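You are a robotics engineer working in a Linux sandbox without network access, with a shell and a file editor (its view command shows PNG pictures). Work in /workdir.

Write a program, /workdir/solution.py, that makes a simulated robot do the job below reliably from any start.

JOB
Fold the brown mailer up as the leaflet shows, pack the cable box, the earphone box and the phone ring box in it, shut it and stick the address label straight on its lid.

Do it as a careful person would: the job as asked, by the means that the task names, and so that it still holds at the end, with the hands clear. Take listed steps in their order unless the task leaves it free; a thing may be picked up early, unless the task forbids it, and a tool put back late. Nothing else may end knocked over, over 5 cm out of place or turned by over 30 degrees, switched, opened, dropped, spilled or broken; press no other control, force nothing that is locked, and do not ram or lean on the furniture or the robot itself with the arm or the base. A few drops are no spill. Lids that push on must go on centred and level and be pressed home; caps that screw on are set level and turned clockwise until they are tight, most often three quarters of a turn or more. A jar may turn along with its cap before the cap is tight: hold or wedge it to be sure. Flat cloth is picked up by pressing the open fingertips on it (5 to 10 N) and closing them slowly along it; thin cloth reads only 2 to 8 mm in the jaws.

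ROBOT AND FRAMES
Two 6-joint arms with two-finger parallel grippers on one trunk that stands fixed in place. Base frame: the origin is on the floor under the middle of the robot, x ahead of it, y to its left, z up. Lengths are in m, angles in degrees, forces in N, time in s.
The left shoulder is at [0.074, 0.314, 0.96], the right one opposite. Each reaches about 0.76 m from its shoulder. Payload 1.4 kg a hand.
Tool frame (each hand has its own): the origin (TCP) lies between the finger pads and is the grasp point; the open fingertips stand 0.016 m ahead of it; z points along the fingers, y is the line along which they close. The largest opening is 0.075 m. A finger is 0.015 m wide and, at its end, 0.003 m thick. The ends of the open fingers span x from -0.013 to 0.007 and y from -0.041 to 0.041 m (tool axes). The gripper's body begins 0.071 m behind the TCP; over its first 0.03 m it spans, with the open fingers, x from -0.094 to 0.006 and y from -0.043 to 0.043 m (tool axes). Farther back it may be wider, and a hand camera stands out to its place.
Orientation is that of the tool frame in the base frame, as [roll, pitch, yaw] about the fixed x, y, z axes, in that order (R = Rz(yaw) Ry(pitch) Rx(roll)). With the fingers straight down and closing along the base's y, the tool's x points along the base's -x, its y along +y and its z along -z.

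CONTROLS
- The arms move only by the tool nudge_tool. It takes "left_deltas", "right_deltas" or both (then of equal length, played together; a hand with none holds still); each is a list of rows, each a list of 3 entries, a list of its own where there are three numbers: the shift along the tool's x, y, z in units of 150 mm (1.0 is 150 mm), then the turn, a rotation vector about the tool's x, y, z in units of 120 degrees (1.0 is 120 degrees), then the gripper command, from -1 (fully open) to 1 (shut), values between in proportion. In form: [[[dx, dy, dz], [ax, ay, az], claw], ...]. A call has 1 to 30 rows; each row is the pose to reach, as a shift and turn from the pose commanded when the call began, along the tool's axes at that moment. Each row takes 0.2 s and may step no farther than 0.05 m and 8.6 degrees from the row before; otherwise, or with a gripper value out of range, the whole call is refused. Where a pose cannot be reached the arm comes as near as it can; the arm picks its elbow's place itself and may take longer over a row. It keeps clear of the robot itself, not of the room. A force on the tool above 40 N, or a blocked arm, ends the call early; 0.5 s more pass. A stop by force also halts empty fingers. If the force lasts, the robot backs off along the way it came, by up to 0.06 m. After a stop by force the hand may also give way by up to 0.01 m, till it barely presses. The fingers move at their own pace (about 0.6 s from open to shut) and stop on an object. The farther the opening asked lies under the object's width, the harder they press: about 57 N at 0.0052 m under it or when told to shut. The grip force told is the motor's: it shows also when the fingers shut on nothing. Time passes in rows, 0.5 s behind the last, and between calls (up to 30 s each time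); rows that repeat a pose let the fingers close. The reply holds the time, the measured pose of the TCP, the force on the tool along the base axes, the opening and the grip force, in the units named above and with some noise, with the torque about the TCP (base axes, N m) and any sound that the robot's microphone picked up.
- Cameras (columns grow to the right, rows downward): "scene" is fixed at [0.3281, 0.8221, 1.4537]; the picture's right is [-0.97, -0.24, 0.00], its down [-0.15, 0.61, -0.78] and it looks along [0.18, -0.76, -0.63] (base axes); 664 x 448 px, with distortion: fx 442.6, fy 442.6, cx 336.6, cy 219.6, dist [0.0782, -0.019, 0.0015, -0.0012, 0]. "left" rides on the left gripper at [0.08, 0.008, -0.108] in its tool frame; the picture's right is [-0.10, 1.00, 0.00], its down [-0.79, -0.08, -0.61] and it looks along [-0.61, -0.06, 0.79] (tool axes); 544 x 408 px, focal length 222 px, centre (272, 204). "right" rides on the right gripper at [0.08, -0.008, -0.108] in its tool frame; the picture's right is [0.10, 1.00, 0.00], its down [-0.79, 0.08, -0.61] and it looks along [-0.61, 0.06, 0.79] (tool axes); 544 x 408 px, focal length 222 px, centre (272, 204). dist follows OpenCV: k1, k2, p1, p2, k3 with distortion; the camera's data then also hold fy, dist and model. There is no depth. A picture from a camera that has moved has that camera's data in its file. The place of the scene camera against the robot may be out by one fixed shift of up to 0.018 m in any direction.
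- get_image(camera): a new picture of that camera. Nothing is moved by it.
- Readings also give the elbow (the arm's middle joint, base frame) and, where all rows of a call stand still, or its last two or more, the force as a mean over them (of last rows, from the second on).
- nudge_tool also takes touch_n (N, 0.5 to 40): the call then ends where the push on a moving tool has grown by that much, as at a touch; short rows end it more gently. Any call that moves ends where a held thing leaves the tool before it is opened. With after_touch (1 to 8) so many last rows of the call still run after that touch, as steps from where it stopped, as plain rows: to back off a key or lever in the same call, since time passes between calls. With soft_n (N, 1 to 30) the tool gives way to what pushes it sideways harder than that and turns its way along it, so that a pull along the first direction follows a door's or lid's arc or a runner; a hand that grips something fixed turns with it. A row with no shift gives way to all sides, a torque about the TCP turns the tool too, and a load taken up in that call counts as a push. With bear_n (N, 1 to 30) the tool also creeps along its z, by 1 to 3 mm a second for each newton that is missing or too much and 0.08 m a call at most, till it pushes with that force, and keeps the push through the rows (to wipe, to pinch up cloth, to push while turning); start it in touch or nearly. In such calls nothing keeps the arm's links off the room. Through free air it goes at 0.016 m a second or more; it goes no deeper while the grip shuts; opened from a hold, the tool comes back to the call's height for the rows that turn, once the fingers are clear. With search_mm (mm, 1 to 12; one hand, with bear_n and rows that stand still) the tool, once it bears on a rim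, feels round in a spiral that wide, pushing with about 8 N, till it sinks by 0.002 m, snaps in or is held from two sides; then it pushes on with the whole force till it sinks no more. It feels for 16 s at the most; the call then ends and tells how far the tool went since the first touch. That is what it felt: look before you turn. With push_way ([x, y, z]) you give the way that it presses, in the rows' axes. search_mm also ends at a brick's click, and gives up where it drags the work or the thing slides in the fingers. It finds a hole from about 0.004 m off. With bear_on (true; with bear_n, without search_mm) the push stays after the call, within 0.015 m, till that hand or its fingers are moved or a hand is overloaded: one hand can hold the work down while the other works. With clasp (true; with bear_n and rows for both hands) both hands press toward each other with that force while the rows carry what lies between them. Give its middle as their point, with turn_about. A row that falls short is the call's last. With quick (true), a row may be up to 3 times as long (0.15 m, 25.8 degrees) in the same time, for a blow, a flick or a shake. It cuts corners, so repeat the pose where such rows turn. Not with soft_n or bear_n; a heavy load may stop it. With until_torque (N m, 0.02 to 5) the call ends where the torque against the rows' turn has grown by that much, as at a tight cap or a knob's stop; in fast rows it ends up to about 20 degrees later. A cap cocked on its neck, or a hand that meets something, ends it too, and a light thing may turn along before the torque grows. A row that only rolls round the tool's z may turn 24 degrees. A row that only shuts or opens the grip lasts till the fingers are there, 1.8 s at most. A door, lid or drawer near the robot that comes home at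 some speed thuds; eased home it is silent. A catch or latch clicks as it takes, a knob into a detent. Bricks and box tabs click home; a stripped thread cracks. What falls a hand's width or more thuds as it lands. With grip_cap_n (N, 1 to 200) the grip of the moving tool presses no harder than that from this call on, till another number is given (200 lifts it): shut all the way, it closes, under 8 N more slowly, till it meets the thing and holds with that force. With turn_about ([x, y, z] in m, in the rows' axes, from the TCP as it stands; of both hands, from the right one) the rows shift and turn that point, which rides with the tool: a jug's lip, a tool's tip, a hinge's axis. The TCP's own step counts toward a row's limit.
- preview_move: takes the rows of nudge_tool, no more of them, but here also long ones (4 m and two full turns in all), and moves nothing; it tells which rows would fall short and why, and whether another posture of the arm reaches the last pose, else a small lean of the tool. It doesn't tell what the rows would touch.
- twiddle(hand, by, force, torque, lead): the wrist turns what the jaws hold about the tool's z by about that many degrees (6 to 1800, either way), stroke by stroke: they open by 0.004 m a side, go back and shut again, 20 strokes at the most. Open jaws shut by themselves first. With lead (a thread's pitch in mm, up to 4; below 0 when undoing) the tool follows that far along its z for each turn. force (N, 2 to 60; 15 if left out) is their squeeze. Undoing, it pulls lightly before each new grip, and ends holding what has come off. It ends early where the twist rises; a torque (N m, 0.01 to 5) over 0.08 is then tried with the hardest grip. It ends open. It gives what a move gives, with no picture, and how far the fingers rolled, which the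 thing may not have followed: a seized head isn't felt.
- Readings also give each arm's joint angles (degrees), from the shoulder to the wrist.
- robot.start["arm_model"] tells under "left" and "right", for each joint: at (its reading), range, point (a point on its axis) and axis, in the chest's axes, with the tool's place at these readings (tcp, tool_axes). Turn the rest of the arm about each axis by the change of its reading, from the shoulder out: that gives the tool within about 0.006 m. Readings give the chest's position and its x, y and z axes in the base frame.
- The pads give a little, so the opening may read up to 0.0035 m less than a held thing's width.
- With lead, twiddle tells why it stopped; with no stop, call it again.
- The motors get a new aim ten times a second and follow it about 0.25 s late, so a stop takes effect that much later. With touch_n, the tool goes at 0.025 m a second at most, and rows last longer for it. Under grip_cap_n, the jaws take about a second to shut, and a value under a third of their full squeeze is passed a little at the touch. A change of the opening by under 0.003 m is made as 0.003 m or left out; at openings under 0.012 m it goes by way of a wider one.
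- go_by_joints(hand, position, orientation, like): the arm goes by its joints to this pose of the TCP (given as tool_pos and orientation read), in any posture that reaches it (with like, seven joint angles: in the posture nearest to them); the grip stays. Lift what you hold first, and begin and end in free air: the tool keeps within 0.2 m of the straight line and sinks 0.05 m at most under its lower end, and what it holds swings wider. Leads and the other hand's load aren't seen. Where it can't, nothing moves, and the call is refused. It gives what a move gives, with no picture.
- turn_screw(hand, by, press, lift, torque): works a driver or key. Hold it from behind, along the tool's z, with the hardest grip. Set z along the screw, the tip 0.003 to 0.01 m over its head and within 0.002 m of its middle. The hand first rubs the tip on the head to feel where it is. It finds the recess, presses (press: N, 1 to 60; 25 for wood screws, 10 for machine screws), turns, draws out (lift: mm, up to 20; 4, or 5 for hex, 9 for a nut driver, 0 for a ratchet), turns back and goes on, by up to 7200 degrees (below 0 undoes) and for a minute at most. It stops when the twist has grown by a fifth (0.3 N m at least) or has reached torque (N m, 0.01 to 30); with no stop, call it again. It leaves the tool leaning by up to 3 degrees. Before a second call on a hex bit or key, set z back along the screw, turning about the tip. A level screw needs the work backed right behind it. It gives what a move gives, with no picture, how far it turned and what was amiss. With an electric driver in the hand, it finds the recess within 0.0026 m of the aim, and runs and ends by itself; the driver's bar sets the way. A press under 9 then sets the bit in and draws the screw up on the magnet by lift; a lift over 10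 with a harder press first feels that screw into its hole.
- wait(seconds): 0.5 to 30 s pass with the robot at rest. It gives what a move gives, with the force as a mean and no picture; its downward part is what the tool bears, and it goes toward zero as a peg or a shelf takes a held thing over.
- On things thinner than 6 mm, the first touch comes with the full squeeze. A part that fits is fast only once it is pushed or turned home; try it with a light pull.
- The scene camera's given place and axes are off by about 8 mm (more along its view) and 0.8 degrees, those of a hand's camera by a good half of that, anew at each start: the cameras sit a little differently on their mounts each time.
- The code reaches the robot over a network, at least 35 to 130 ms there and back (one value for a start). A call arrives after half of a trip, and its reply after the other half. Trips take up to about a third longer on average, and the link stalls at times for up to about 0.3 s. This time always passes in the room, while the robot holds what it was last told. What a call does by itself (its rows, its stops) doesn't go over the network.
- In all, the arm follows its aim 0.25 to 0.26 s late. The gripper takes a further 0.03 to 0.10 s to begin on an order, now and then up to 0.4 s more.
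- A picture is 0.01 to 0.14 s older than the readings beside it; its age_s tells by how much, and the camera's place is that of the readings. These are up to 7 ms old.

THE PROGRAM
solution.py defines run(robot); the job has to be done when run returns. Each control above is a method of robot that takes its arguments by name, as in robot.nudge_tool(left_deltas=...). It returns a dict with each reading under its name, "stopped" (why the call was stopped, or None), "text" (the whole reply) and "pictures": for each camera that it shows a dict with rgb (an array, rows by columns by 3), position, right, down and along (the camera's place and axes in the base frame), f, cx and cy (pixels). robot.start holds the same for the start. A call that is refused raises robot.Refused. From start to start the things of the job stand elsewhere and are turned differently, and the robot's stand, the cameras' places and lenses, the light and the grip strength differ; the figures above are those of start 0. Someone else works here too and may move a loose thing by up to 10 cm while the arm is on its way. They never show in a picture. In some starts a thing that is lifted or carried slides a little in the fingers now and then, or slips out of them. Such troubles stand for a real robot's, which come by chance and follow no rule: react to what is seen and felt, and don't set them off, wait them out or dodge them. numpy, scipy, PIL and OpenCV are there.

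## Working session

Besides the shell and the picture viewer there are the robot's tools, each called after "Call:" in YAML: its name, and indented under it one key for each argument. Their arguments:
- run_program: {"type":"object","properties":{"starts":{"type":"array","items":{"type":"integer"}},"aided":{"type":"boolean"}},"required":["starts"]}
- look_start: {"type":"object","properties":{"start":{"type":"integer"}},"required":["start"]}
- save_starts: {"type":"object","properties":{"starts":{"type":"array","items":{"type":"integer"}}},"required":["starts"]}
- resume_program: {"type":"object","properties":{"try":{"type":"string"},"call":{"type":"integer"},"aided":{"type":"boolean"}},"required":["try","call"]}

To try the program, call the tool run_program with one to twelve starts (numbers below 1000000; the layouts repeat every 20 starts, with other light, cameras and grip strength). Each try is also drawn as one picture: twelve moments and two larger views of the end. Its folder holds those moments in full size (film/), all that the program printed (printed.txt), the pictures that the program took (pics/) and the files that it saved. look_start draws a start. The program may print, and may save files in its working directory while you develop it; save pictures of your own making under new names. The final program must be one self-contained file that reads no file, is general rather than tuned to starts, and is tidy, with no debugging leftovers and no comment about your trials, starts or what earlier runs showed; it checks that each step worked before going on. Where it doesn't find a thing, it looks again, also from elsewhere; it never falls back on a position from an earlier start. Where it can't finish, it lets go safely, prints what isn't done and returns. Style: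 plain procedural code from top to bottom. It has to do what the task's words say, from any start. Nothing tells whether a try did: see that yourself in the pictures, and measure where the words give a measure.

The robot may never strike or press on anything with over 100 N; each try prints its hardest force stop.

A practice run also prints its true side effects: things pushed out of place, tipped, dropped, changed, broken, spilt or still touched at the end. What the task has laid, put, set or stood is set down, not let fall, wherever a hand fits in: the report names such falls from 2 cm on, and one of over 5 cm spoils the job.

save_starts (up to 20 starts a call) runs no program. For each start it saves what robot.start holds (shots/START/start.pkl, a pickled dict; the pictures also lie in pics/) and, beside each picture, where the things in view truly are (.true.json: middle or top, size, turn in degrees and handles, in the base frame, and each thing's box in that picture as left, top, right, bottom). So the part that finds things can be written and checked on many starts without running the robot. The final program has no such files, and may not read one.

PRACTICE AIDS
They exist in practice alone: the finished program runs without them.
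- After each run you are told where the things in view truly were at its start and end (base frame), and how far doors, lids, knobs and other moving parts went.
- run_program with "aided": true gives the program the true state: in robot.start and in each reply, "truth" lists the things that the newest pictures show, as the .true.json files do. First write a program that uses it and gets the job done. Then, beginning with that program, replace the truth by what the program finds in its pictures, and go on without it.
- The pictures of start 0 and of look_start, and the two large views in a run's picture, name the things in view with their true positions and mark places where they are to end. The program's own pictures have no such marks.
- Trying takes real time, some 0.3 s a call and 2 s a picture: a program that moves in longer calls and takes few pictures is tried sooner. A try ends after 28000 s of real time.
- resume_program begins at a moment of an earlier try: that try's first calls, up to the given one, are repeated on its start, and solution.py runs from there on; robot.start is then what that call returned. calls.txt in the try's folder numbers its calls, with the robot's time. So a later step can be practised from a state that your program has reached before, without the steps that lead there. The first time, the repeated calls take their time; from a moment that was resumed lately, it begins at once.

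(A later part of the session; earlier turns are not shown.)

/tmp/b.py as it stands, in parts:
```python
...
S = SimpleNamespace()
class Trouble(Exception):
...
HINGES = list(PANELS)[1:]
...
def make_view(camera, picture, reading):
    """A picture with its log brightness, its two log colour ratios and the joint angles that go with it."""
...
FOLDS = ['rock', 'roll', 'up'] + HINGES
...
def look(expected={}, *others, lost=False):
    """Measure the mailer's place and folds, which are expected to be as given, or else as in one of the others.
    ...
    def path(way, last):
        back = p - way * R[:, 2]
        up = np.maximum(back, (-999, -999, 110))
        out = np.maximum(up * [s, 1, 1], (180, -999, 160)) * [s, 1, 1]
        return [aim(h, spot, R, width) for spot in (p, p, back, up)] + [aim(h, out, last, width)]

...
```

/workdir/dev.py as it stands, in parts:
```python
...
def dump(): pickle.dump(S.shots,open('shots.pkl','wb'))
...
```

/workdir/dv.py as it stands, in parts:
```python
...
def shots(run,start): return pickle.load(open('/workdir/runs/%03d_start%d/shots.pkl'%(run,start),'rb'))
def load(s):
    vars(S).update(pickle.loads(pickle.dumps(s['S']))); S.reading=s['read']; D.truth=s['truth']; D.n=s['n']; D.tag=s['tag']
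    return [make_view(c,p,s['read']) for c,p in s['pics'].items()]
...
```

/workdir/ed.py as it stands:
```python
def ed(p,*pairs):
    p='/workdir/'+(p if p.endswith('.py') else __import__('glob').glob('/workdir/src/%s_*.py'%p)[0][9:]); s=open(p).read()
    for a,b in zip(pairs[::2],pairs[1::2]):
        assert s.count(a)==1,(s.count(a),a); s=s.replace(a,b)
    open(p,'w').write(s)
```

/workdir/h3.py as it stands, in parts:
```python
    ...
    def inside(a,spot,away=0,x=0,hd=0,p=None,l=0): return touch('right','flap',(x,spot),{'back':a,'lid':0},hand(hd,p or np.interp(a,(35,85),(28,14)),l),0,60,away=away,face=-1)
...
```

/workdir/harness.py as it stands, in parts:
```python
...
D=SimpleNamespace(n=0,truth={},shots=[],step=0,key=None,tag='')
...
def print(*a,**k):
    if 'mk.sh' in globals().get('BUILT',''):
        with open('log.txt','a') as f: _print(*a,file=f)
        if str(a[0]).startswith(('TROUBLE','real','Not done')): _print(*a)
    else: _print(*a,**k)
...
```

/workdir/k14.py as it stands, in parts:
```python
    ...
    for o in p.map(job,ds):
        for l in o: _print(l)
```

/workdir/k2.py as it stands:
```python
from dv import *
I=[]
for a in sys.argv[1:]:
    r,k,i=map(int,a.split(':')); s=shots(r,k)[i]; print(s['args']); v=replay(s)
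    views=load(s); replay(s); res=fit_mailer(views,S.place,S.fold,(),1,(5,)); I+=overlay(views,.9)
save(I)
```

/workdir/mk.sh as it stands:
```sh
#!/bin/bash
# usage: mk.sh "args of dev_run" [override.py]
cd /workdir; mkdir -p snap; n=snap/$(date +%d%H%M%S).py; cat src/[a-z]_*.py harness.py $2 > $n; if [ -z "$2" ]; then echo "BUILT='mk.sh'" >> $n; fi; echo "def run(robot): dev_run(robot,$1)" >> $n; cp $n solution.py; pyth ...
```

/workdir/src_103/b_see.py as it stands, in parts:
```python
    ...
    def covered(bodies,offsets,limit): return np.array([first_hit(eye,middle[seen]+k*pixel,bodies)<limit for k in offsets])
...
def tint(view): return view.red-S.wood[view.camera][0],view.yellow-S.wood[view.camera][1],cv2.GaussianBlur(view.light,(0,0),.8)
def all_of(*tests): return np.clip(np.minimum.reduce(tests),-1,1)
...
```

```bash
cd /workdir && sed -i 's/_print(l)/print(l)/' k14.py && python3 k14.py
```

```text
101_start22  92 loca: 42/ 2  -11  -6 -0 | 42/ 2  -11  -6 -0 | 44/ 0   -9  -6 -0 | 44/ 0   -7  -6 -0
101_start22  93 take: 22/ 3   -8  -8 -0 | 22/ 3   -8  -8 -0 | 22/ 3   -7  -7 -0 | 23/ 2   -6  -7 -0
101_start22  97 stic: 96/ 1   -2  -3 -1 | 96/ 1   -2  -3 -1 | 96/ 1   -2  -3 -1 | 96/ 1   -1  -4 -1
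101_start27  87 loca: 82/ 0    6  -3 -0 | 80/ 2    5  -3 -0 | 82/ 0    5  -4 -0 | 82/ 0    6  -4 -0
101_start27  88 take: 63/ 2    5  -3 -0 | 61/ 4    5  -3 -0 | 62/ 3    5  -3 -0 | 65/ 0    5  -3 -0
101_start27  92 stic: 112/ 0    6  -2 -0 | 112/ 0    6  -2 -0 | 112/ 0    6  -2 -0 | 112/ 1    6  -2 -0
101_start29  89 loca: 61/ 1  -11  -6 -0 | 61/ 1  -11  -6 -0 | 60/ 0  -11  -6 -1 | 60/ 0  -11  -7 -1
101_start29  90 take: 78/ 4  -12  -7 -1 | 76/ 6  -12  -7 -1 | 79/ 3  -12  -7 -1 | 80/ 2  -12  -7 -1
101_start29  94 stic: 117/ 0   -7  -6 -1 | 117/ 0   -7  -6 -1 | 117/ 0   -7  -6 -1 | 117/ 0   -7  -6 -1
101_start31  88 loca: 18/ 2    0   5  1 | 18/ 2    0   5  1 | 17/ 2    0   7  1 | 19/ 0    1   8  1
101_start31  89 take: 22/ 4    1   7  1 | 23/ 3    3   8  1 | 23/ 3    4   9  1 | 24/ 2    6  11  1
101_start31  93 stic: 89/ 0   -4   8  2 | 89/ 0   -4   8  2 | 89/ 0   -4   8  2 | 88/ 0   -4   7  1
101_start32  94 loca: 50/ 4   -2   8  1 | 50/ 4   -0   8  1 | 54/ 0   -1   7  1 | 53/ 0   -1   6  1
101_start32  95 take: 70/12   -1   7  1 | 78/ 4   -1   7  1 | 79/ 3   -1   7  1 | 80/ 2   -1   7  1
101_start32  99 stic: 120/ 0  -10   6  1 | 120/ 0  -10   6  1 | 120/ 0  -10   6  1 | 120/ 0  -10   6  1
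101_start33  92 loca: 66/ 2   -0  -5 -0 | 66/ 2   -0  -5 -0 | 68/ 0   -0  -5 -0 | 66/ 0    0  -5 -0
101_start33  93 take: 55/ 4    1  -3 -0 | 55/ 4    1  -3 -0 | 56/ 3    1  -3 -0 | 55/ 2    1  -3 -1
101_start33  97 stic: 114/ 0    5  -4 -1 | 114/ 0    5  -4 -1 | 114/ 0    5  -4 -1 | 114/ 0    5  -4 -1
101_start34  90 loca: 46/ 4   -6   5  2 | 50/ 0   -5   5  2 | 49/ 0   -3   5  2 | 49/ 0   -1   5  2
101_start34  91 take: 57/12    8   8  2 | 62/ 7    8   9  2 | 68/ 1    8   8  2 | 68/ 1    7   8  2
101_start34  92 take: 54/12    8   9  2 | 60/ 6    7   9  2 | 64/ 2    7   9  2 | 65/ 1    7   9  2
101_start34  96 stic: 118/ 2   -7  10  2 | 118/ 2   -7  10  2 | 120/ 0   -6  10  2 | 120/ 0   -6  10  2
101_start36  95 loca: 98/ 2   10   8  1 | 96/ 4    9   9  1 | 98/ 2   10   9  1 | 88/12   10   8  1
101_start36  96 take: 76/ 5   10   9  1 | 78/ 3    9   9  1 | 76/ 5   10   9  1 | 74/ 7   10   8  1
101_start36 100 stic: 106/ 0   -3   8  1 | 106/ 0   -3   8  1 | 106/ 0   -3   8  1 | 106/ 0   -3   8  1
101_start37  91 loca: 44/ 0   -2   1 -0 | 40/ 4   -7   1  0 | 42/ 2   -5   1  0 | 44/ 0   -2   1 -0
101_start37  92 take: 23/ 2    4  -1 -0 | 22/ 3    0  -3 -0 | 22/ 3    2  -2 -0 | 24/ 1    4  -1  0
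101_start37  96 stic: 96/ 0    5   1 -0 | 96/ 0    5   1 -0 | 96/ 0    5   1 -0 | 95/ 1    5   1 -0
101_start39  93 loca: 69/ 3   11   2  1 | 70/ 3   11   2  1 | 71/ 0   12   2  0 | 70/ 0   13   2  0
101_start39  94 take: 48/ 3   14   0  0 | 50/ 3   13   0  0 | 48/ 3   14   0  0 | 49/ 2   15   1  0
101_start39  98 stic: 82/ 0    6   5 -0 | 82/ 0    6   5 -0 | 82/ 0    6   5 -0 | 81/ 1    6   5 -0
103_start103  92 loca: 90/ 2   -4  -7 -1 | 90/ 2   -4  -6 -1 | 92/ 0   -4  -7 -1 | 91/ 1   -3  -8 -1
103_start103  93 take: 71/ 3   -3  -9 -1 | 71/ 3   -3  -9 -1 | 71/ 3   -3  -9 -1 | 74/ 0   -3 -10 -1
103_start103  97 stic: 96/ 0    1  -7 -2 | 96/ 0    1  -6 -2 | 96/ 0    1  -7 -2 | 95/ 1    2  -7 -1
103_start114  89 loca: 50/ 0   -2   5  2 | 50/ 0   -2   5  2 | 50/ 0   -0   5  2 | 50/ 0    1   5  2
103_start114  90 take: 70/ 2    7   9  1 | 67/ 5    7   9  1 | 70/ 2    7   9  1 | 70/ 1    7   8  2
103_start114  94 stic: 118/ 0   -8   9  2 | 118/ 0   -8   9  2 | 118/ 0   -8   9  2 | 117/ 1   -8   9  2
103_start200  92 loca: 70/ 7   -1   2  1 | 74/ 3   -2   2  1 | 77/ 0   -2   2  1 | 77/ 0   -3   1  0
103_start200  93 take: 53/ 7   -0   2  0 | 53/ 5   -1   2  0 | 55/ 3   -2   1  0 | 55/ 2   -2   1  0
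103_start200  97 stic: 90/ 1   -8   3  0 | 90/ 1   -8   3  0 | 91/ 0   -8   3  0 | 89/ 1   -7   2 -0
103_start202  90 loca: 84/ 4   -3  -5 -0 | 84/ 4   -3  -4 -0 | 86/ 2   -3  -5 -0 | 87/ 1   -3  -5 -1
103_start202  91 take: 70/ 3   -3  -4 -1 | 71/ 3   -3  -4 -1 | 70/ 3   -3  -5 -0 | 71/ 2   -2  -5 -1
103_start202  95 stic: 119/ 0   -1  -4 -1 | 119/ 0   -1  -4 -1 | 119/ 0   -1  -4 -1 | 120/ 0   -1  -4 -1
103_start211  87 loca: 50/ 4    7   4  1 | 52/ 2    7   5  1 | 54/ 0    6   5  1 | 54/ 0    7   5  1
103_start211  88 take: 53/ 4    6   6  2 | 53/ 4    6   6  2 | 54/ 3    6   6  2 | 55/ 2    7   6  2
103_start211  92 stic: 97/ 0   -3   9  0 | 97/ 0   -3   9  0 | 97/ 0   -3   9  0 | 91/ 6   -2   9  0
103_start212  94 loca: 88/ 4   -2   2  1 | 89/ 3   -2   3  1 | 92/ 0   -2   2  1 | 89/ 2   -1   1  1
103_start212  95 take: 69/ 4   -2   3  1 | 68/ 5   -1   3  1 | 70/ 3   -2   3  1 | 70/ 2   -1   2  1
103_start212  99 stic: 118/ 0  -11   4  0 | 118/ 0  -11   4  0 | 118/ 0  -11   4  0 | 118/ 0  -11   3  0
103_start213  93 loca: 70/ 3   -1  -2 -0 | 69/ 4   -2  -2 -0 | 73/ 0   -0  -3 -0 | 73/ 0    2  -4 -0
103_start213  94 take: 50/ 4    2  -5 -0 | 50/ 4    1  -5 -0 | 50/ 3    2  -6 -0 | 50/ 3    4  -5 -0
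103_start213  98 stic: 70/ 3    6  -1 -1 | 70/ 3    6  -1 -1 | 69/ 3    6  -1 -1 | 68/ 3    7  -1 -1
103_start215  95 loca: 35/ 1  -15   1  1 | 35/ 1  -15   1  1 | 35/ 1  -14   1  1 | 36/ 0  -14   1  1
103_start215  96 take: 78/ 3   -8  -1  0 | 76/ 5   -8  -0  0 | 78/ 2   -8  -1  0 | 80/ 1   -9  -1  0
103_start215 100 stic: 124/ 0   -9   0  0 | 124/ 0   -9   0  0 | 124/ 0   -9   0  0 | 124/ 0   -9  -0  0
103_start216  93 loca: 42/ 2   -1   9  1 | 42/ 2   -2   9  1 | 44/ 0    2   9  1 | 44/ 0    4   8  1
103_start216  94 take: 52/ 3   11  11  2 | 52/ 5   12  11  2 | 52/ 3   11  11  2 | 57/ 0   11  10  1
103_start216  95 take: 53/ 3   10  11  1 | 52/ 4   11  11  2 | 53/ 3   10  11  1 | 53/ 2   10  10  1
103_start216  99 stic: 120/ 0   -2   9  1 | 120/ 0   -2   9  1 | 120/ 0   -2   9  1 | 120/ 0   -2   9  1
103_start219  88 loca: 46/ 4    6   3  1 | 46/ 4    6   4  1 | 49/ 1    7   3  1 | 50/ 0    9   3  1
103_start219  89 take: 28/ 3   12   2  0 | 28/ 3   12   3  1 | 28/ 3   13   2  1 | 31/ 0   14   2  1
103_start219  93 stic: 105/ 0    6   4  0 | 105/ 0    6   4  0 | 105/ 0    6   4  0 | 104/ 0    6   4 -0
112_start200  91 loca: 74/ 5   -1   2  1 | 74/ 3   -2   2  1 | 76/ 1   -2   1  1 | 77/ 0   -3   0  0
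112_start200  92 take: 53/ 7   -0   2  0 | 55/ 5   -1   2  0 | 55/ 3   -2   1  1 | 55/ 2   -2   1  0
112_start200  96 stic: 96/ 0   -8   2 -0 | 96/ 0   -8   2 -0 | 96/ 0   -8   2 -0 | 96/ 0   -7   2 -0
112_start207  87 loca: 90/ 4    6  -3  0 | 88/ 4    5  -2  0 | 90/ 4    6  -3  0 | 92/ 4    6  -3  0
112_start207  88 take: 78/ 3    6  -2  0 | 75/ 4    6  -2 -0 | 78/ 3    6  -2  0 | 75/ 6    6  -2 -0
112_start207  92 stic: 120/ 0    6  -1 -1 | 120/ 0    6  -1 -1 | 120/ 0    6  -1 -1 | 120/ 0    6  -2 -1
112_start209  87 loca: 41/ 3  -18  -5 -1 | 43/ 1  -17  -6 -1 | 44/ 0  -16  -6 -1 | 44/ 0  -15  -6 -1
112_start209  88 take: 62/ 4  -10  -4 -0 | 63/ 3  -10  -4 -0 | 62/ 3  -10  -4 -0 | 65/ 0  -10  -5 -0
112_start209  92 stic: 114/ 0   -8  -5 -1 | 114/ 0   -8  -5 -1 | 114/ 0   -8  -5 -1 | 112/ 0   -8  -5 -1
112_start216  93 loca: 44/ 0    2  10  1 | 42/ 2    0  10  1 | 44/ 0    2   9  1 | 44/ 0    5   9  1
112_start216  94 take: 48/ 3   11  11  2 | 50/ 6   12  11  2 | 48/ 3   11  11  2 | 53/ 0   11  11  1
112_start216  98 stic: 127/ 0   -2   9  1 | 127/ 0   -2   9  1 | 127/ 0   -2   9  1 | 128/ 0   -2   9  1
112_start301  91 loca: 45/ 2   -5  -6  0 | 44/ 3   -7  -6  0 | 47/ 0   -5  -7 -0 | 47/ 0   -3  -7 -0
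112_start301  92 take: 26/ 2   -1  -8  0 | 26/ 2   -1  -8  0 | 26/ 2   -0  -8  0 | 29/ 0    1  -8  0
112_start301  96 stic: 91/ 2    3  -3 -2 | 91/ 2    3  -3 -2 | 91/ 2    3  -3 -2 | 93/ 0    4  -4 -2
112_start304  90 loca: 45/ 2  -12 -10 -1 | 45/ 2  -13 -10 -1 | 45/ 1  -12 -11 -1 | 46/ 0  -10 -11 -1
112_start304  91 take: 79/ 3   -6 -10 -1 | 78/ 4   -6 -10 -1 | 79/ 3   -6 -10 -1 | 78/ 3   -5 -10 -1
112_start304  95 stic: 119/ 0    1  -9 -2 | 118/ 1    1  -9 -2 | 119/ 0    1  -9 -2 | 118/ 0    1  -9 -1
112_start305  91 loca: 91/ 9    5   2  1 | 97/ 3    5   2  1 | 98/ 0    5   2  1 | 100/ 0    5   3  1
112_start305  92 take: 14/12!  -0   1  1 | 23/ 3    0   1  1 | 23/ 3    2   2  1 | 24/ 2    2   2  1
112_start305  95 loca: 94/ 6    5   3  1 | 94/ 3    5   3  1 | 97/ 0    5   3  1 | 98/ 0    5   3  1
112_start305  96 take: 14/12!   0   1  1 | 22/ 4    1   1  1 | 23/ 3    2   2  1 | 24/ 2    3   2  1
112_start305  99 loca: 78/22    5   3  1 | 97/ 1    5   3  1 | 98/ 0    5   3  1 | 100/ 0    5   3  1
112_start305 100 take: 14/12!   1   1  1 | 22/ 4    1   1  1 | 23/ 3    2   2  1 | 26/ 0    3   2  1
112_start306  89 loca: 55/ 2    3  -0  1 | 55/ 2    3  -0  1 | 55/ 1    3  -0  1 | 56/ 0    3  -0  1
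112_start306  90 take: 31/ 3    4   1  1 | 32/ 3    5   1  1 | 31/ 3    4   1  1 | 32/ 1    4   2  1
112_start306  94 stic: 86/ 0   -5   4  1 | 86/ 0   -5   4  1 | 86/ 0   -5   4  1 | 86/ 0   -5   4  1
112_start308  87 loca: 69/ 2    4  13  3 | 67/ 2    4  13  3 | 68/ 2    4  13  2 | 69/ 0    4  13  3
112_start308  88 take: 78/ 3    4  14  3 | 78/ 3    4  14  3 | 78/ 3    4  14  3 | 78/ 3    5  13  3
112_start308  92 stic: 114/ 0  -10  14  1 | 113/ 0  -10  14  1 | 113/ 0  -10  14  1 | 114/ 0  -10  14  1
112_start310 100 loca: 98/ 2    3  -1  0 | 98/ 2    3  -1  0 | 96/ 0    3  -1  0 | 100/ 0    3  -0  0
112_start310 101 take: 23/ 3    1  -3  0 | 23/ 3    1  -3  0 | 23/ 3    2  -2  0 | 25/ 1    2  -1  1
112_start310 105 stic: 67/ 0   -0  -1 -2 | 69/ 0   -0  -2 -2 | 67/ 0   -0  -2 -2 | 65/ 0    0  -2 -1
112_start318  95 loca: 74/ 2  -21 -17 -3 | 76/ 0  -21 -17 -3 | 76/ 0  -21 -17 -3 | 76/ 0  -20 -18 -4
112_start318  96 take: 77/ 4  -19 -18 -3 | 77/ 4  -19 -17 -4 | 77/ 4  -19 -18 -3 | 79/ 3  -18 -18 -4
112_start318 100 stic: 123/ 0    6 -19 -3 | 123/ 0    6 -19 -3 | 123/ 0    6 -19 -3 | 123/ 0    7 -19 -3
```

```bash
cd /workdir && python3 - <<'EOF'
from dv import *
for i,s in enumerate(shots(112,305)): print(i,s['tag'],list(s['pics']),end=' ; ')
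EOF
echo; grep -n "def survey" -A16 src/f_walls.py; grep -h -E " (tray|leaflet|earphone box|cable box|phone ring box) [0-9]+/" runs/112_*/log.txt runs/103_*/log.txt runs/101_*/log.txt | awk '{for(i=1;i<=NF;i++) if($i ~ /^[0-9]+\/[0-9]+$/){split($i,a,"/"); if(a[2]>.18*a[1]) print}}'
```

```text
0 calibrate ['left', 'right', 'scene'] ; 1 locate<calibrate ['right', 'scene'] ; 2 look<calibrate ['left', 'right', 'scene'] ; 3 look<calibrate ['left', 'right', 'scene'] ; 4 look<calibrate ['left', 'right', 'scene'] ; 5 locate<survey ['right', 'scene'] ; 6 locate<survey ['left', 'scene'] ; 7 locate<survey ['right', 'scene'] ; 8 look<survey ['left', 'right', 'scene'] ; 9 look<drag<slide ['left', 'right', 'scene'] ; 10 look<drag<slide ['left', 'right', 'scene'] ; 11 look<lift_flap ['left', 'right', 'scene'] ; 12 peek<rest<lift_flap ['scene'] ; 13 look<lift_flap ['left', 'right', 'scene'] ; 14 peek<rest<push_flap ['scene'] ; 15 look<push_flap ['left', 'right', 'scene'] ; 16 peek<rest<fold_back ['scene'] ; 17 look<fold_back ['left', 'right', 'scene'] ; 18 look<rock<fold_front ['left', 'right', 'scene'] ; 19 look<take_wall<fold_front ['left', 'right', 'scene'] ; 20 look<fold_front ['left', 'right', 'scene'] ; 21 look<press_walls ['left', 'right', 'scene'] ; 22 peek<rest<press_back ['scene'] ; 23 look<press_back<press_walls ['left', 'right', 'scene'] ; 24 look<press_walls ['left', 'right', 'scene'] ; 25 look<take_wall<steady ['left', 'right', 'scene'] ; 26 look<fold_ear<fold_ears ['left', 'right', 'scene'] ; 27 peek<rest<fold_ear ['scene'] ; 28 look<fold_ear<fold_ears ['left', 'right', 'scene'] ; 29 look<fold_ear<fold_ears ['left', 'right', 'scene'] ; 30 peek<rest<fold_ear ['scene'] ; 31 look<fold_ear<fold_ears ['left', 'right', 'scene'] ; 32 peek<rest<crease_side ['scene'] ; 33 look<crease_side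 ['left', 'right', 'scene'] ; 34 look<roll_side ['left', 'right', 'scene'] ; 35 look<roll_side ['left', 'right', 'scene'] ; 36 look<roll_side ['left', 'right', 'scene'] ; 37 look<take_wall<steady ['left', 'right', 'scene'] ; 38 look<carry<fold_ears ['left', 'right', 'scene'] ; 39 look<fold_ear<fold_ears ['left', 'right', 'scene'] ; 40 peek<rest<fold_ear ['scene'] ; 41 look<fold_ear<fold_ears ['left', 'right', 'scene'] ; 42 look<fold_ear<fold_ears ['left', 'right', 'scene'] ; 43 peek<rest<fold_ear ['scene'] ; 44 look<fold_ear<fold_ears ['left', 'right', 'scene'] ; 45 peek<rest<crease_side ['scene'] ; 46 look<crease_side ['left', 'right', 'scene'] ; 47 look<roll_side ['left', 'right', 'scene'] ; 48 look<roll_side ['left', 'right', 'scene'] ; 49 look<roll_side ['left', 'right', 'scene'] ; 50 look<carry<shift_box ['left', 'right', 'scene'] ; 51 look<shift_box<ready_box ['left', 'right', 'scene'] ; 52 locate<pick<pack ['left', 'scene'] ; 53 pick<pack ['left', 'scene'] ; 54 look<pack ['left', 'right', 'scene'] ; 55 pack ['left'] ; 56 look<pack ['left', 'right', 'scene'] ; 57 is_packed<pack ['left', 'scene'] ; 58 locate<pick<pack ['left', 'scene'] ; 59 pick<pack ['left', 'scene'] ; 60 look<pack ['left', 'right', 'scene'] ; 61 pack ['left'] ; 62 look<pack ['left', 'right', 'scene'] ; 63 is_packed<pack ['left', 'scene'] ; 64 locate<pick<pack ['left', 'scene'] ; 65 pick<pack ['left', 'scene'] ; 66 look<pack ['left', 'right', 'scene'] ; 67 pack ['left'] ; 68 look<pack ['left', 'right', 'scene'] ; 69 is_packed<pack ['left', 'scene'] ; 70 look<take_wall<shift_box ['left', 'right', 'scene'] ; 71 look<carry<shift_box ['left', 'right', 'scene'] ; 72 look<shift_box<ready_lid ['left', 'right', 'scene'] ; 73 look<hold_lid<fold_flap ['left', 'right', 'scene'] ; 74 look<fold_flap ['left', 'right',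 'scene'] ; 75 peek<rest<fold_flap ['scene'] ; 76 look<fold_flap ['left', 'right', 'scene'] ; 77 peek<rest<fold_flap ['scene'] ; 78 look<fold_flap ['left', 'right', 'scene'] ; 79 look<fold_wing ['left', 'right', 'scene'] ; 80 look<fold_wing ['left', 'right', 'scene'] ; 81 look<fold_wing ['left', 'right', 'scene'] ; 82 look<fold_wing ['left', 'right', 'scene'] ; 83 look<tuck_lid<shut_lid ['left', 'right', 'scene'] ; 84 look<shut_lid ['left', 'right', 'scene'] ; 85 peek<snag ['scene'] ; 86 look ['left', 'right', 'scene'] ; 87 peek<rest<shut_lid ['scene'] ; 88 look<shut_lid ['left', 'right', 'scene'] ; 89 look<drag<slide ['left', 'right', 'scene'] ; 90 look<drag<slide ['left', 'right', 'scene'] ; 91 locate<take_label<stick_label ['right', 'scene'] ; 92 take_label<stick_label ['right', 'scene'] ; 93 peek<snag ['scene'] ; 94 look ['left', 'right', 'scene'] ; 95 locate<take_label<stick_label ['right', 'scene'] ; 96 take_label<stick_label ['right', 'scene'] ; 97 peek<snag ['scene'] ; 98 look ['left', 'right', 'scene'] ; 99 locate<take_label<stick_label ['right', 'scene'] ; 100 take_label<stick_label ['right', 'scene'] ; 101 peek<snag ['scene'] ; 102 dev_run ['left', 'right', 'scene'] ; 
16:def survey():
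17-    """Find what stands round the mailer."""
18-    S.obstacles={}
19-    note_obstacle('feeder',standing(locate('label','right',find_label).x),-62,62,-40,105,-75,3)
20-    note_obstacle('tray',standing(locate('tray','left',find_tray).x),-127,127,-77,77,0,21)
21-    note_obstacle('leaflet',leaning(locate('leaflet','right',find_leaflet).x),-212,212,-5,300,-30,3)
22-    park(*HANDS); look()
23-def clearance(points,place):
24-    """How far points of the mailer are from the other things when it stands at this place."""
25-    return point_gap(points@rot(Z,place[2]).T+[*place[:2],TABLE_TOP],joined(*S.obstacles.values()))
26-def clear_place(xs,ys,yaws,fold,hardest,*shunned):
27-    """The place with the most room for the mailer and for the hardest aims of the next steps."""
28-    points,now=sheet(S.fold|fold),S.place
29-    def margins(place):
30-        work_at(*place); found=[1.5*clearance(points,place),30-abs(place[0]-xs[0])/6-abs(place[2]+90)/2,40-abs(place[1])/10]
31-        found+=[point_gap(mailer_points(),shape)/2 for shape in shunned]
32-        return found+[min(room(h,goal,goal.width or 0)) for h,goal in hardest()] if found[0]>0 else[found[0]-99]
  7 leaflet 102/23 [746  17 -98] 
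  55 cable box 27/7 [455 323 150   4] e [-9  4  1] tilt 0 
  59 cable box 21/41 [386  12   0   3] e [-4  0  0] tilt 0 BAD
  65 earphone box 44/10 [408 -53 -90   4] e [-5 -3  0] tilt 0 
  71 phone ring box 39/10 [367 -53 -88   4] e [-8 -3  2] tilt 0 
  57 cable box 16/12 [394 -36   1   3] e [11 -1  0] tilt 0 BAD
  63 earphone box 26/6 [412 -97 -89   3] e [ 7 -2  0] tilt 0 
  69 phone ring box 10/10 [372 -99 -90   3] e [ 7 -2 -1] tilt 0 BAD
  57 cable box 16/12 [413 -41 -10   3] e [-4 -3 -1] tilt 0 BAD
  59 earphone box 30/8 [387 267  -3   6] e [-5 -3  0] tilt 0 
  63 earphone box 18/6 [ 423 -105  -99    3] e [-5 -4  0] tilt 0 BAD
  69 phone ring box 17/11 [ 384 -102  -97    3] e [-6 -7  2] tilt 0 BAD
  8 leaflet 98/27 [680  -5 -84] 
  60 cable box 17/12 [391  22   0   3] e [0 7 2] tilt 0 BAD
  61 earphone box 18/27 [213 174  92   4] e [-281 -140   21] tilt 0 BAD
  67 earphone box 25/6 [409 -37 -90   3] e [ 0 10  2] tilt 0 
  73 phone ring box 11/10 [371 -38 -90   3] e [0 8 1] tilt 0 BAD
  7 leaflet 86/17 [698  30 -93] 
  61 cable box 14/42 [391 -19   1   3] e [10 -4  0] tilt 0 BAD
  63 earphone box 35/8 [414 378 150   5] e [ 8 -3  0] tilt 0 
  67 earphone box 35/13 [411 -81 -90   3] e [ 8 -5 -1] tilt 0 BAD
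  73 phone ring box 29/16 [373 -84 -85   4] e [ 8 -6  4] tilt 0 BAD
  7 leaflet 89/17 [587 -84 -96] 
  59 cable box 16/12 [401 -39 -11   3] e [  2 -10  -1] tilt 0 BAD
  61 earphone box 15/9 [329 301 151   4] e [ 8 -2 -1] tilt 0 BAD
  65 earphone box 17/10 [ 407 -101  -99    3] e [ 0 -9 -1] tilt 0 BAD
  66 phone ring box 23/14 [672 558   0   4] e [320 183  17] tilt 0 BAD
  72 phone ring box 11/10 [ 370  -95 -100    3] e [-1 -8 -2] tilt 0 BAD
  57 cable box 14/14 [391 -28   1   3] e [5 0 0] tilt 0 BAD
  63 earphone box 17/7 [410 -89 -90   3] e [5 1 0] tilt 0 BAD
  69 phone ring box 10/10 [372 -91 -90   3] e [2 0 0] tilt 0 BAD
  7 leaflet 48/16 [576  35 -98] 
  59 cable box 28/28 [394  33   0   3] e [-2  3  1] tilt 0 BAD
  65 earphone box 35/11 [415 -31 -89   4] e [-2  3  1] tilt 0 BAD
  71 phone ring box 32/11 [375 -32 -90   4] e [-3 -1  0] tilt 0 BAD
  7 leaflet 80/24 [636 105 -89] 
  53 cable box 21/7 [392 399 151   5] e [-23  16   2] tilt 0 BAD
  57 cable box 20/14 [390  44   1   3] e [-8 12  3] tilt 0 BAD
  63 earphone box 22/8 [411 -18 -90   3] e [-5 13  2] tilt 0 BAD
  69 phone ring box 12/10 [372 -17 -91   3] e [-6 12  1] tilt 0 BAD
  6 tray 106/23 [580 317 129   0] 
  7 leaflet 91/22 [764 -99 -82] 
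  59 cable box 14/14 [391  40   0   3] e [ 8 -2  0] tilt 0 BAD
  60 earphone box 13/32 [477 613  -2   4] e [-91 310 -35] tilt 0 BAD
  66 earphone box 17/7 [413 -22 -91   3] e [ 9 -2 -1] tilt 0 BAD
  72 phone ring box 10/11 [372 -20 -91   3] e [ 6 -1 -2] tilt 0 BAD
  7 leaflet 93/20 [691 -18 -95] 
  57 cable box 25/33 [387  -6   1   3] e [8 1 0] tilt 0 BAD
  63 earphone box 37/10 [407 -73 -90   4] e [ 8 -5  0] tilt 0 
  69 phone ring box 34/11 [366 -72 -91   4] e [ 3 -3 -1] tilt 0 BAD
  63 cable box 15/14 [393 -27   1   3] e [  8 -19  -4] tilt 0 BAD
  64 earphone box 12/17 [643 442 140   4] e [252 104 -41] tilt 0 BAD
  66 earphone box 16/8 [416 377  -2   5] e [ 27 -19  -3] tilt 0 BAD
  71 earphone box 19/7 [413 -87 -89   3] e [  2 -20  -4] tilt 0 BAD
  77 phone ring box 11/10 [375 -88 -90   3] e [  0 -17  -5] tilt 0 BAD
  7 leaflet 89/20 [ 728 -112  -97] 
  62 cable box 25/34 [392 -37  -1   3] e [ 4 -3 -2] tilt 0 BAD
  68 earphone box 32/17 [ 410 -102  -90    4] e [ 2 -5 -1] tilt 0 BAD
  74 phone ring box 31/13 [ 371 -104  -93    4] e [-1 -6 -4] tilt 0 BAD
  7 leaflet 56/22 [563  -4 -85] 
  59 cable box 16/12 [390  12   0   3] e [-2  9  2] tilt 0 BAD
  65 earphone box 19/5 [410 -50 -90   3] e [-2 10  2] tilt 0 
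  71 phone ring box 13/8 [377 -51 -93   4] e [ 0 11 -2] tilt 28 BAD
  7 leaflet 101/22 [745  17 -98] 
  55 cable box 29/6 [456 324 150   4] e [-9  4  1] tilt 0 
  59 cable box 20/42 [387  11   0   3] e [-4  0  0] tilt 0 BAD
  72 phone ring box 40/11 [365 -55 -88   4] e [-8 -4  2] tilt 0 
  7 leaflet 68/45 [668 -29 -92] 
  59 cable box 17/14 [388 -38   0   3] e [ 1 -4  0] tilt 0 BAD
  60 earphone box 18/32 [217 185  90   4] e [-191 -164  -44] tilt 0 BAD
  66 earphone box 17/10 [ 410 -101  -91    3] e [ 4 -5 -1] tilt 0 BAD
  72 phone ring box 11/12 [ 373 -104  -90    3] e [ 2 -4 -1] tilt 0 BAD
  7 leaflet 96/18 [699  85 -98] 
  57 cable box 14/42 [390  42   0   3] e [4 3 1] tilt 0 BAD
  63 earphone box 39/8 [409 -18 -89   3] e [4 6 2] tilt 0 
  69 phone ring box 29/15 [372 -20 -86   4] e [4 1 5] tilt 0 BAD
  62 cable box 24/33 [410 -37  -9   3] e [-6  4  0] tilt 0 BAD
  68 earphone box 38/11 [ 421 -108  -98    4] e [-6  1  2] tilt 0 
  74 phone ring box 32/11 [ 385 -102  -99    4] e [-6 -1  1] tilt 0 BAD
  62 cable box 18/33 [392 -38   0   3] e [11 -3  0] tilt 0 BAD
  69 earphone box 35/7 [ 412 -103  -90    4] e [ 9 -6 -1] tilt 0 
  75 phone ring box 16/10 [ 371 -101  -90    3] e [ 7 -3 -1] tilt 0 BAD
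  60 cable box 17/12 [423 -41 -20   3] e [-4  0  1] tilt 0 BAD
  65 earphone box 0/24 [ 420 -106 -109    3] e [ 109 -326   -1] tilt 0 BAD
  71 earphone box 19/5 [ 419 -106 -110    3] e [-7  1  0] tilt 0 
  77 phone ring box 11/10 [ 382  -94 -110    3] e [-9  1 -1] tilt 0 BAD
  7 leaflet 92/29 [680  -6 -84] 
  63 cable box 17/12 [392  24   0   3] e [1 6 1] tilt 0 BAD
  69 earphone box 24/7 [410 -38 -90   3] e [1 9 2] tilt 0 
  75 phone ring box 12/10 [372 -38 -89   3] e [0 8 2] tilt 0 BAD
  58 cable box 14/44 [392  11   0   3] e [12  2  1] tilt 0 BAD
  64 earphone box 32/17 [410 -50 -90   3] e [9 3 0] tilt 0 BAD
  70 phone ring box 34/10 [371 -53 -91   4] e [ 7  0 -1] tilt 0 
  8 leaflet 84/19 [672 -33 -91] 
  60 cable box 16/40 [388 -36   0   3] e [ 3 -4 -1] tilt 0 BAD
  66 earphone box 38/9 [ 410 -103  -90    4] e [ 2 -8  0] tilt 0 
  72 phone ring box 32/10 [ 368 -102  -91    4] e [-1 -8 -2] tilt 0 BAD
  7 leaflet 68/13 [583 -90 -97] 
  60 cable box 16/12 [401 -42 -11   3] e [  1 -10  -1] tilt 0 BAD
  62 earphone box 15/9 [328 298 152   5] e [ 7 -5  0] tilt 0 BAD
  65 earphone box 0/20 [ 410 -106  -99    3] e [  89 -409  -71] tilt 0 BAD
  67 earphone box 15/9 [328 297 151   5] e [ 7 -6 -1] tilt 0 BAD
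  70 earphone box 3/18 [ 412  -96 -100    3] e [  91 -399  -72] tilt 0 BAD
  72 earphone box 15/9 [329 297 151   5] e [ 8 -6 -1] tilt 0 BAD
  7 leaflet 82/17 [658 -51 -87] 
  57 cable box 15/14 [392 -37   1   3] e [ 9 -3  0] tilt 0 BAD
  63 earphone box 17/7 [412 -98 -91   3] e [ 7 -2 -1] tilt 0 BAD
  69 phone ring box 9/11 [371 -98 -89   3] e [ 5 -3  0] tilt 0 BAD
  7 leaflet 88/21 [ 631 -116  -85] 
  57 cable box 14/14 [406 -39 -19   3] e [-2 -7 -1] tilt 0 BAD
  63 earphone box 17/7 [ 403 -103 -109    3] e [-5 -6 -2] tilt 0 BAD
  69 phone ring box 11/10 [ 368  -93 -109    3] e [-7 -4 -1] tilt 0 BAD
  57 cable box 15/44 [390  42   0   3] e [2 7 2] tilt 0 BAD
  64 earphone box 36/12 [408 -17 -91   3] e [ 1 10  1] tilt 0 BAD
  70 phone ring box 32/13 [364 -21 -94   5] e [-4  4 -2] tilt 0 BAD
  62 cable box 14/14 [413 -39  -9   3] e [-4  5  1] tilt 0 BAD
  68 earphone box 17/7 [ 421 -102  -99    3] e [-5  6  2] tilt 0 BAD
  76 phone ring box 11/10 [ 383  -96 -101    3] e [-8  6  0] tilt 0 BAD
  7 leaflet 69/34 [607 -95 -85] 
  62 cable box 15/14 [390 -38   0   3] e [10 -3  0] tilt 0 BAD
  68 earphone box 16/7 [411 -99 -92   3] e [10 -3 -2] tilt 0 BAD
  74 phone ring box 11/12 [ 369 -100  -90    3] e [ 6 -2 -1] tilt 0 BAD
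  7 leaflet 68/22 [565  -4 -85] 
  60 cable box 14/14 [391  15   1   3] e [-2 10  2] tilt 0 BAD
  66 earphone box 17/6 [409 -46 -89   3] e [-4 12  2] tilt 0 BAD
  72 phone ring box 13/8 [378 -46 -94   3] e [ 2 11 -3] tilt 27 BAD
  7 leaflet 60/23 [667   1 -86] 
  60 cable box 23/17 [387  16   0   3] e [-2  7  0] tilt 0 BAD
  61 earphone box 16/28 [206  -2   3   4] e [-288 -316  -68] tilt 0 BAD
  62 earphone box 28/22 [545  10 131   3] e [  51 -304   60] tilt 0 BAD
  68 earphone box 30/7 [407 -46 -89   3] e [0 7 2] tilt 0 
  75 phone ring box 19/10 [368 -45 -89   3] e [-3  9  2] tilt 0 BAD
  8 leaflet 94/24 [694 -20 -95] 
  60 cable box 15/42 [390  -7   1   3] e [11 -1  0] tilt 0 BAD
  67 earphone box 38/10 [408 -71 -90   4] e [ 8 -3  0] tilt 0 
  73 phone ring box 33/10 [368 -72 -90   4] e [ 5 -4  0] tilt 0 BAD
  8 leaflet 69/16 [660  34 -96] 
  63 cable box 16/40 [391  23   0   3] e [11  2  1] tilt 0 BAD
  69 earphone box 35/13 [413 -39 -89   3] e [12  3  1] tilt 0 BAD
  75 phone ring box 27/17 [374 -38 -87   4] e [10  1  3] tilt 0 BAD
```

```bash
cd /workdir && grep -l "earphone box 3/18" runs/1*/log.txt; grep -l "leaflet 68/45" runs/1*/log.txt; grep -l "earphone box 0/24" runs/1*/log.txt; cat > k15.py <<'EOF'
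from dv import *
import dv
from multiprocessing import Pool
tint0=dv.tint
def tint1(view):
    red,yellow,light=tint0(view)
    return red,yellow,light+4.6-np.median(np.r_[4.6,light[(abs(red)<.03)&(abs(yellow)<.05)&(light>3.5)]])
def job(d):
    sh=pickle.load(open(d+'/shots.pkl','rb')); out=[]; k=0; npk=0
    for i,s in enumerate(sh):
        row=[]
        if s['tag']=='locate<survey':
            k+=1
            if k==1: continue
            f=find_tray if 'left' in s['pics'] else find_leaflet
            for t in(tint0,tint1):
                dv.tint=t; views=load(s); res=f(views); row.append('%3d/%2d%s%5.0f%5.0f%4.0f'%(res.found,res.missed,' ' if res.good else '!',*res.x[:3]))
            out.append('%d %s %s'%(i,f.__name__[5:9],' | '.join(row)))
    return d[5:]+' '+'    '.join(out)
ds=[d for d in sorted(glob.glob('runs/101_*')+glob.glob('runs/103_*')+glob.glob('runs/112_*')) if os.path.exists(d+'/shots.pkl')]
with Pool(2) as p:
    for o in p.map(job,ds): print(o)
EOF
time python3 k15.py
```

```text
runs/101_start24/log.txt
runs/103_start202/log.txt
runs/103_start215/log.txt
101_start22 6 leaf 109/11   672  -34 -91 | 109/11   672  -34 -91    7 tray 162/ 7   419  347  49 | 162/ 7   420  347  49    8 leaf  84/19   672  -33 -91 |  84/19   672  -33 -91
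101_start24 6 tray 131/ 1   335  301  65 | 131/ 1   335  301  65    7 leaf  68/13   583  -90 -97 |  68/13   583  -90 -97
101_start25 6 tray 112/ 0   437  364  44 | 112/ 0   437  364  44    7 leaf  82/17   658  -51 -87 |  82/18   657  -51 -87
101_start27 6 tray  95/ 3   439  372 127 |  95/ 3   439  372 127    7 leaf  88/ 9   652   28 -93 |  88/ 9   652   28 -93
101_start29 6 tray 131/ 2   399  270  91 | 131/ 2   400  270  91    7 leaf  88/21   631 -116 -85 |  88/21   631 -116 -85
101_start31 6 tray 137/ 3   430  427 152 | 137/ 3   430  427 152    7 leaf  88/14   694   99 -98 |  88/14   694   98 -98
101_start32 6 tray 121/10   415  325  59 | 121/10   415  325  59    7 leaf  67/11   633 -105 -92 |  67/11   633 -105 -92
101_start33 6 tray 149/ 6   420  322 141 | 149/ 6   420  322 141    7 leaf  69/34   607  -95 -85 |  69/34   607  -95 -85
101_start34 6 tray 140/ 5   394  318  16 | 140/ 5   394  318  16    7 leaf  68/22   565   -4 -85 |  69/21   565   -4 -85
101_start36 6 tray  92/ 4   494  323 167 |  92/ 4   494  323 167    7 leaf  60/23   667    1 -86 |  59/24   667    0 -86
101_start37 6 leaf 113/ 7   694  -19 -95 | 112/ 9   693  -18 -95    7 tray 154/ 9   469  377  33 | 155/ 8   469  377  33    8 leaf  94/24   694  -20 -95 |  96/25   695  -22 -96
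101_start39 6 leaf  74/ 6   660   32 -96 |  68/ 7   661   34 -96    7 tray 153/ 7   425  424  62 | 153/ 7   425  424  62    8 leaf  69/16   660   34 -96 |  66/14   661   35 -96
103_start103 6 tray 129/ 4   471  271 153 | 129/ 4   471  271 153    7 leaf  89/20   728 -112 -97 |  90/20   728 -112 -97
103_start114 6 tray 132/ 5   391  316  16 | 132/ 5   391  316  16    7 leaf  56/22   563   -4 -85 |  56/22   563   -4 -85
103_start200 6 tray 145/ 5   511  388  56 | 146/ 4   511  388  56    7 leaf 101/22   745   17 -98 | 102/21   745   17 -98
103_start202 6 tray 115/ 7   414  353  49 | 115/ 7   414  353  49    7 leaf  68/45   668  -29 -92 |  70/45   666  -29 -93
103_start207 6 tray 101/ 5   437  372 127 | 101/ 5   437  372 127    7 leaf  47/ 7   648   30 -93 |  47/ 7   648   30 -93
103_start209 6 tray 131/ 2   398  273  91 | 131/ 2   398  273  91    7 leaf  89/ 0   629 -117 -83 |  89/ 0   629 -117 -83
103_start211 6 tray 138/ 4   440  422 152 | 138/ 4   440  422 152    7 leaf  96/18   699   85 -98 |  95/17   699   86 -98
103_start212 6 tray 132/ 8   419  315  57 | 132/ 8   419  315  57    7 leaf 109/13   637 -113 -92 | 109/13   637 -113 -92
103_start213 6 tray 163/15   420  316 142 | 163/15   420  316 142    7 leaf  98/ 4   615  -90 -85 |  98/ 4   615  -90 -85
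103_start215 6 tray 179/ 8   311  216 166 | 179/ 8   311  216 166    7 leaf  82/ 3   579 -123 -92 |  81/ 3   579 -123 -92
103_start216 6 tray 121/ 7   495  326 167 | 121/ 7   495  326 167    7 leaf  92/29   680   -6 -84 |  91/30   680   -6 -84
103_start219 6 leaf 107/ 6   654   41 -96 | 107/ 6   654   41 -96    7 tray 153/ 8   418  424  63 | 153/ 8   418  424  63    8 leaf  99/13   654   41 -96 |  99/13   654   42 -96
112_start200 6 tray 145/ 5   511  388  56 | 146/ 4   511  388  56    7 leaf 102/23   746   17 -98 | 104/21   746   17 -98
112_start207 6 tray 100/ 7   438  372 127 | 100/ 7   438  372 127    7 leaf  47/ 7   648   30 -93 |  47/ 7   648   30 -93
112_start209 6 tray 131/ 2   398  274  91 | 131/ 2   398  274  91    7 leaf  89/ 0   630 -116 -83 |  89/ 0   629 -116 -83
112_start216 6 leaf 100/25   679   -5 -84 |  97/28   679   -6 -84    7 tray 121/ 7   495  326 167 | 121/ 7   495  326 167    8 leaf  98/27   680   -5 -84 |  96/29   680   -6 -84
112_start301 6 tray 146/11   421  380  65 | 146/11   420  380  65    7 leaf  86/17   698   30 -93 |  89/16   698   30 -93
112_start304 6 tray 123/ 1   330  304  66 | 123/ 1   330  304  66    7 leaf  89/17   587  -84 -96 |  79/27   584  -82 -98
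112_start305 6 tray 127/ 9   434  371  45 | 127/ 9   434  371  45    7 leaf  92/ 9   653  -49 -88 |  93/ 9   653  -49 -88
112_start306 6 tray 148/ 8   345  392  94 | 148/ 8   345  392  94    7 leaf  48/16   576   35 -98 |  46/18   576   35 -98
112_start308 6 tray 130/ 1   448  461  58 | 127/ 4   448  462  58    7 leaf  80/24   636  105 -89 |  78/26   635  104 -89
112_start310 6 tray 106/23   580  317 129 | 106/23   580  317 129    7 leaf  91/22   764  -99 -82 |  92/21   763  -99 -82
112_start317 6 tray 144/ 4   467  380  33 | 144/ 4   467  380  33    7 leaf  93/20   691  -18 -95 |  93/20   691  -18 -95
112_start318 6 tray 114/ 2   423  332  93 | 114/ 2   423  332  93    7 leaf  74/ 3   601  -85 -86 |  74/ 3   601  -85 -86
real	0m28.867s
user	0m53.730s
sys	0m2.291s
```

```bash
cd /workdir && cp -r src src_112 && python3 - <<'EOF'
from ed import ed
ed('b',"""    _,yellow,light=tint(view)
    return all_of((-.15-yellow)/.06,(cv2.morphologyEx(light,cv2.MORPH_CLOSE,np.ones((3,3)))-4.45)/.2)""",
'''    """White that is brighter than the table."""
    red,yellow,light=tint(view); wood=np.median(np.r_[4.6,light[(abs(red)<.03)&(abs(yellow)<.05)&(light>3.5)]])
    return all_of((-.15-yellow)/.06,(cv2.morphologyEx(light,cv2.MORPH_CLOSE,np.ones((3,3)))-wood-.05)/.2)''',
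"known=abs(inside[:,abs(t)<5]).mean(1)>.5",
"known=(abs(inside[:,abs(t)<5]).mean(1)>.5)&covered(planes,(-5,5),9).any(0)[keep]" if 0 else "known=(abs(inside[:,abs(t)<5]).mean(1)>.5)&thick[keep]",
"left2,left,right,right2=covered(planes,(-2.5,-.3,.3,2.5),9)",
"left2,left,right,right2=covered(planes,(-2.5,-.3,.3,2.5),9); thick=covered(planes,(-6,6),9).any(0)")
EOF
cat ed.py; git -C /workdir status 2>/dev/null | head -1; diff src/b_see.py src_112/b_see.py; python3 k2.py 112:317:73 112:317:76
```

```text
def ed(p,*pairs):
    p='/workdir/'+(p if p.endswith('.py') else __import__('glob').glob('/workdir/src/%s_*.py'%p)[0][9:]); s=open(p).read()
    for a,b in zip(pairs[::2],pairs[1::2]):
        assert s.count(a)==1,(s.count(a),a); s=s.replace(a,b)
    open(p,'w').write(s)
88c88
<     left2,left,right,right2=covered(planes,(-2.5,-.3,.3,2.5),9); thick=covered(planes,(-6,6),9).any(0)
---
>     left2,left,right,right2=covered(planes,(-2.5,-.3,.3,2.5),9)
101c101
<     known=(abs(inside[:,abs(t)<5]).mean(1)>.5)&thick[keep]
---
>     known=abs(inside[:,abs(t)<5]).mean(1)>.5
211,213c211,212
<     """White that is brighter than the table."""
<     red,yellow,light=tint(view); wood=np.median(np.r_[4.6,light[(abs(red)<.03)&(abs(yellow)<.05)&(light>3.5)]])
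<     return all_of((-.15-yellow)/.06,(cv2.morphologyEx(light,cv2.MORPH_CLOSE,np.ones((3,3)))-wood-.05)/.2)
---
>     _,yellow,light=tint(view)
>     return all_of((-.15-yellow)/.06,(cv2.morphologyEx(light,cv2.MORPH_CLOSE,np.ones((3,3)))-4.45)/.2)
{'expected': {}, 'others': ()}
  -1 hold_lid 113/1 [374  27 -90] e [ 5 -1  0] front=90(+3) back=90(-0) lo=90(-1) lt=85(-1) li=94(+1) rt=88(-5) 
{'expected': {}, 'others': ()}
```

```bash
cd /workdir && cat > k16.py <<'EOF'
# replay all looks of some runs with the code in a given folder; saves results
import sys,glob,pickle,os
src=sys.argv[1]; out=sys.argv[2]; runs=sys.argv[3:]
for _f in sorted(glob.glob('/workdir/%s/[a-z]_*.py'%src))+['/workdir/harness.py']: exec(compile(open(_f).read(),_f,'exec'))
def load(s):
    vars(S).update(pickle.loads(pickle.dumps(s['S']))); S.reading=s['read']; D.truth=s['truth']; D.n=s['n']; D.tag=s['tag']
    if not hasattr(S,'tries'): S.tries=1
    return [make_view(c,p,s['read']) for c,p in s['pics'].items()]
R={}
def dbg(*a): pass
for r in runs:
  for d in sorted(glob.glob('runs/%s_*'%r)):
    sh=pickle.load(open(d+'/shots.pkl','rb'))
    for i,s in enumerate(sh):
        if not s['tag'].startswith('look<') or 'calibrate' in s['tag']: continue
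        views=load(s); pictures=lambda *c:views; got=[]
        judge=lambda result,views: got.append(result)
        try: look(s['args'].get('expected',{}),*s['args'].get('others',()))
        except Trouble: pass
        res=got[0]; T=s['truth']
        R[d[5:],i]=(s['tag'],res.found,res.missed,res.good,res.x,{k:T[k]['now'] for k in HINGES if k in T and T[k]['t']>s['n']-4})
    pickle.dump((FOLDS,R),open(out,'wb'))
EOF
export OMP_NUM_THREADS=1 OPENBLAS_NUM_THREADS=1; (python3 k16.py src new.pkl 112 > k16a.log 2>&1 &) ; time python3 k16.py src_112 old.pkl 112; sleep 10; cat k16a.log
```

```text
real	5m39.595s
user	5m32.022s
sys	0m1.277s
```

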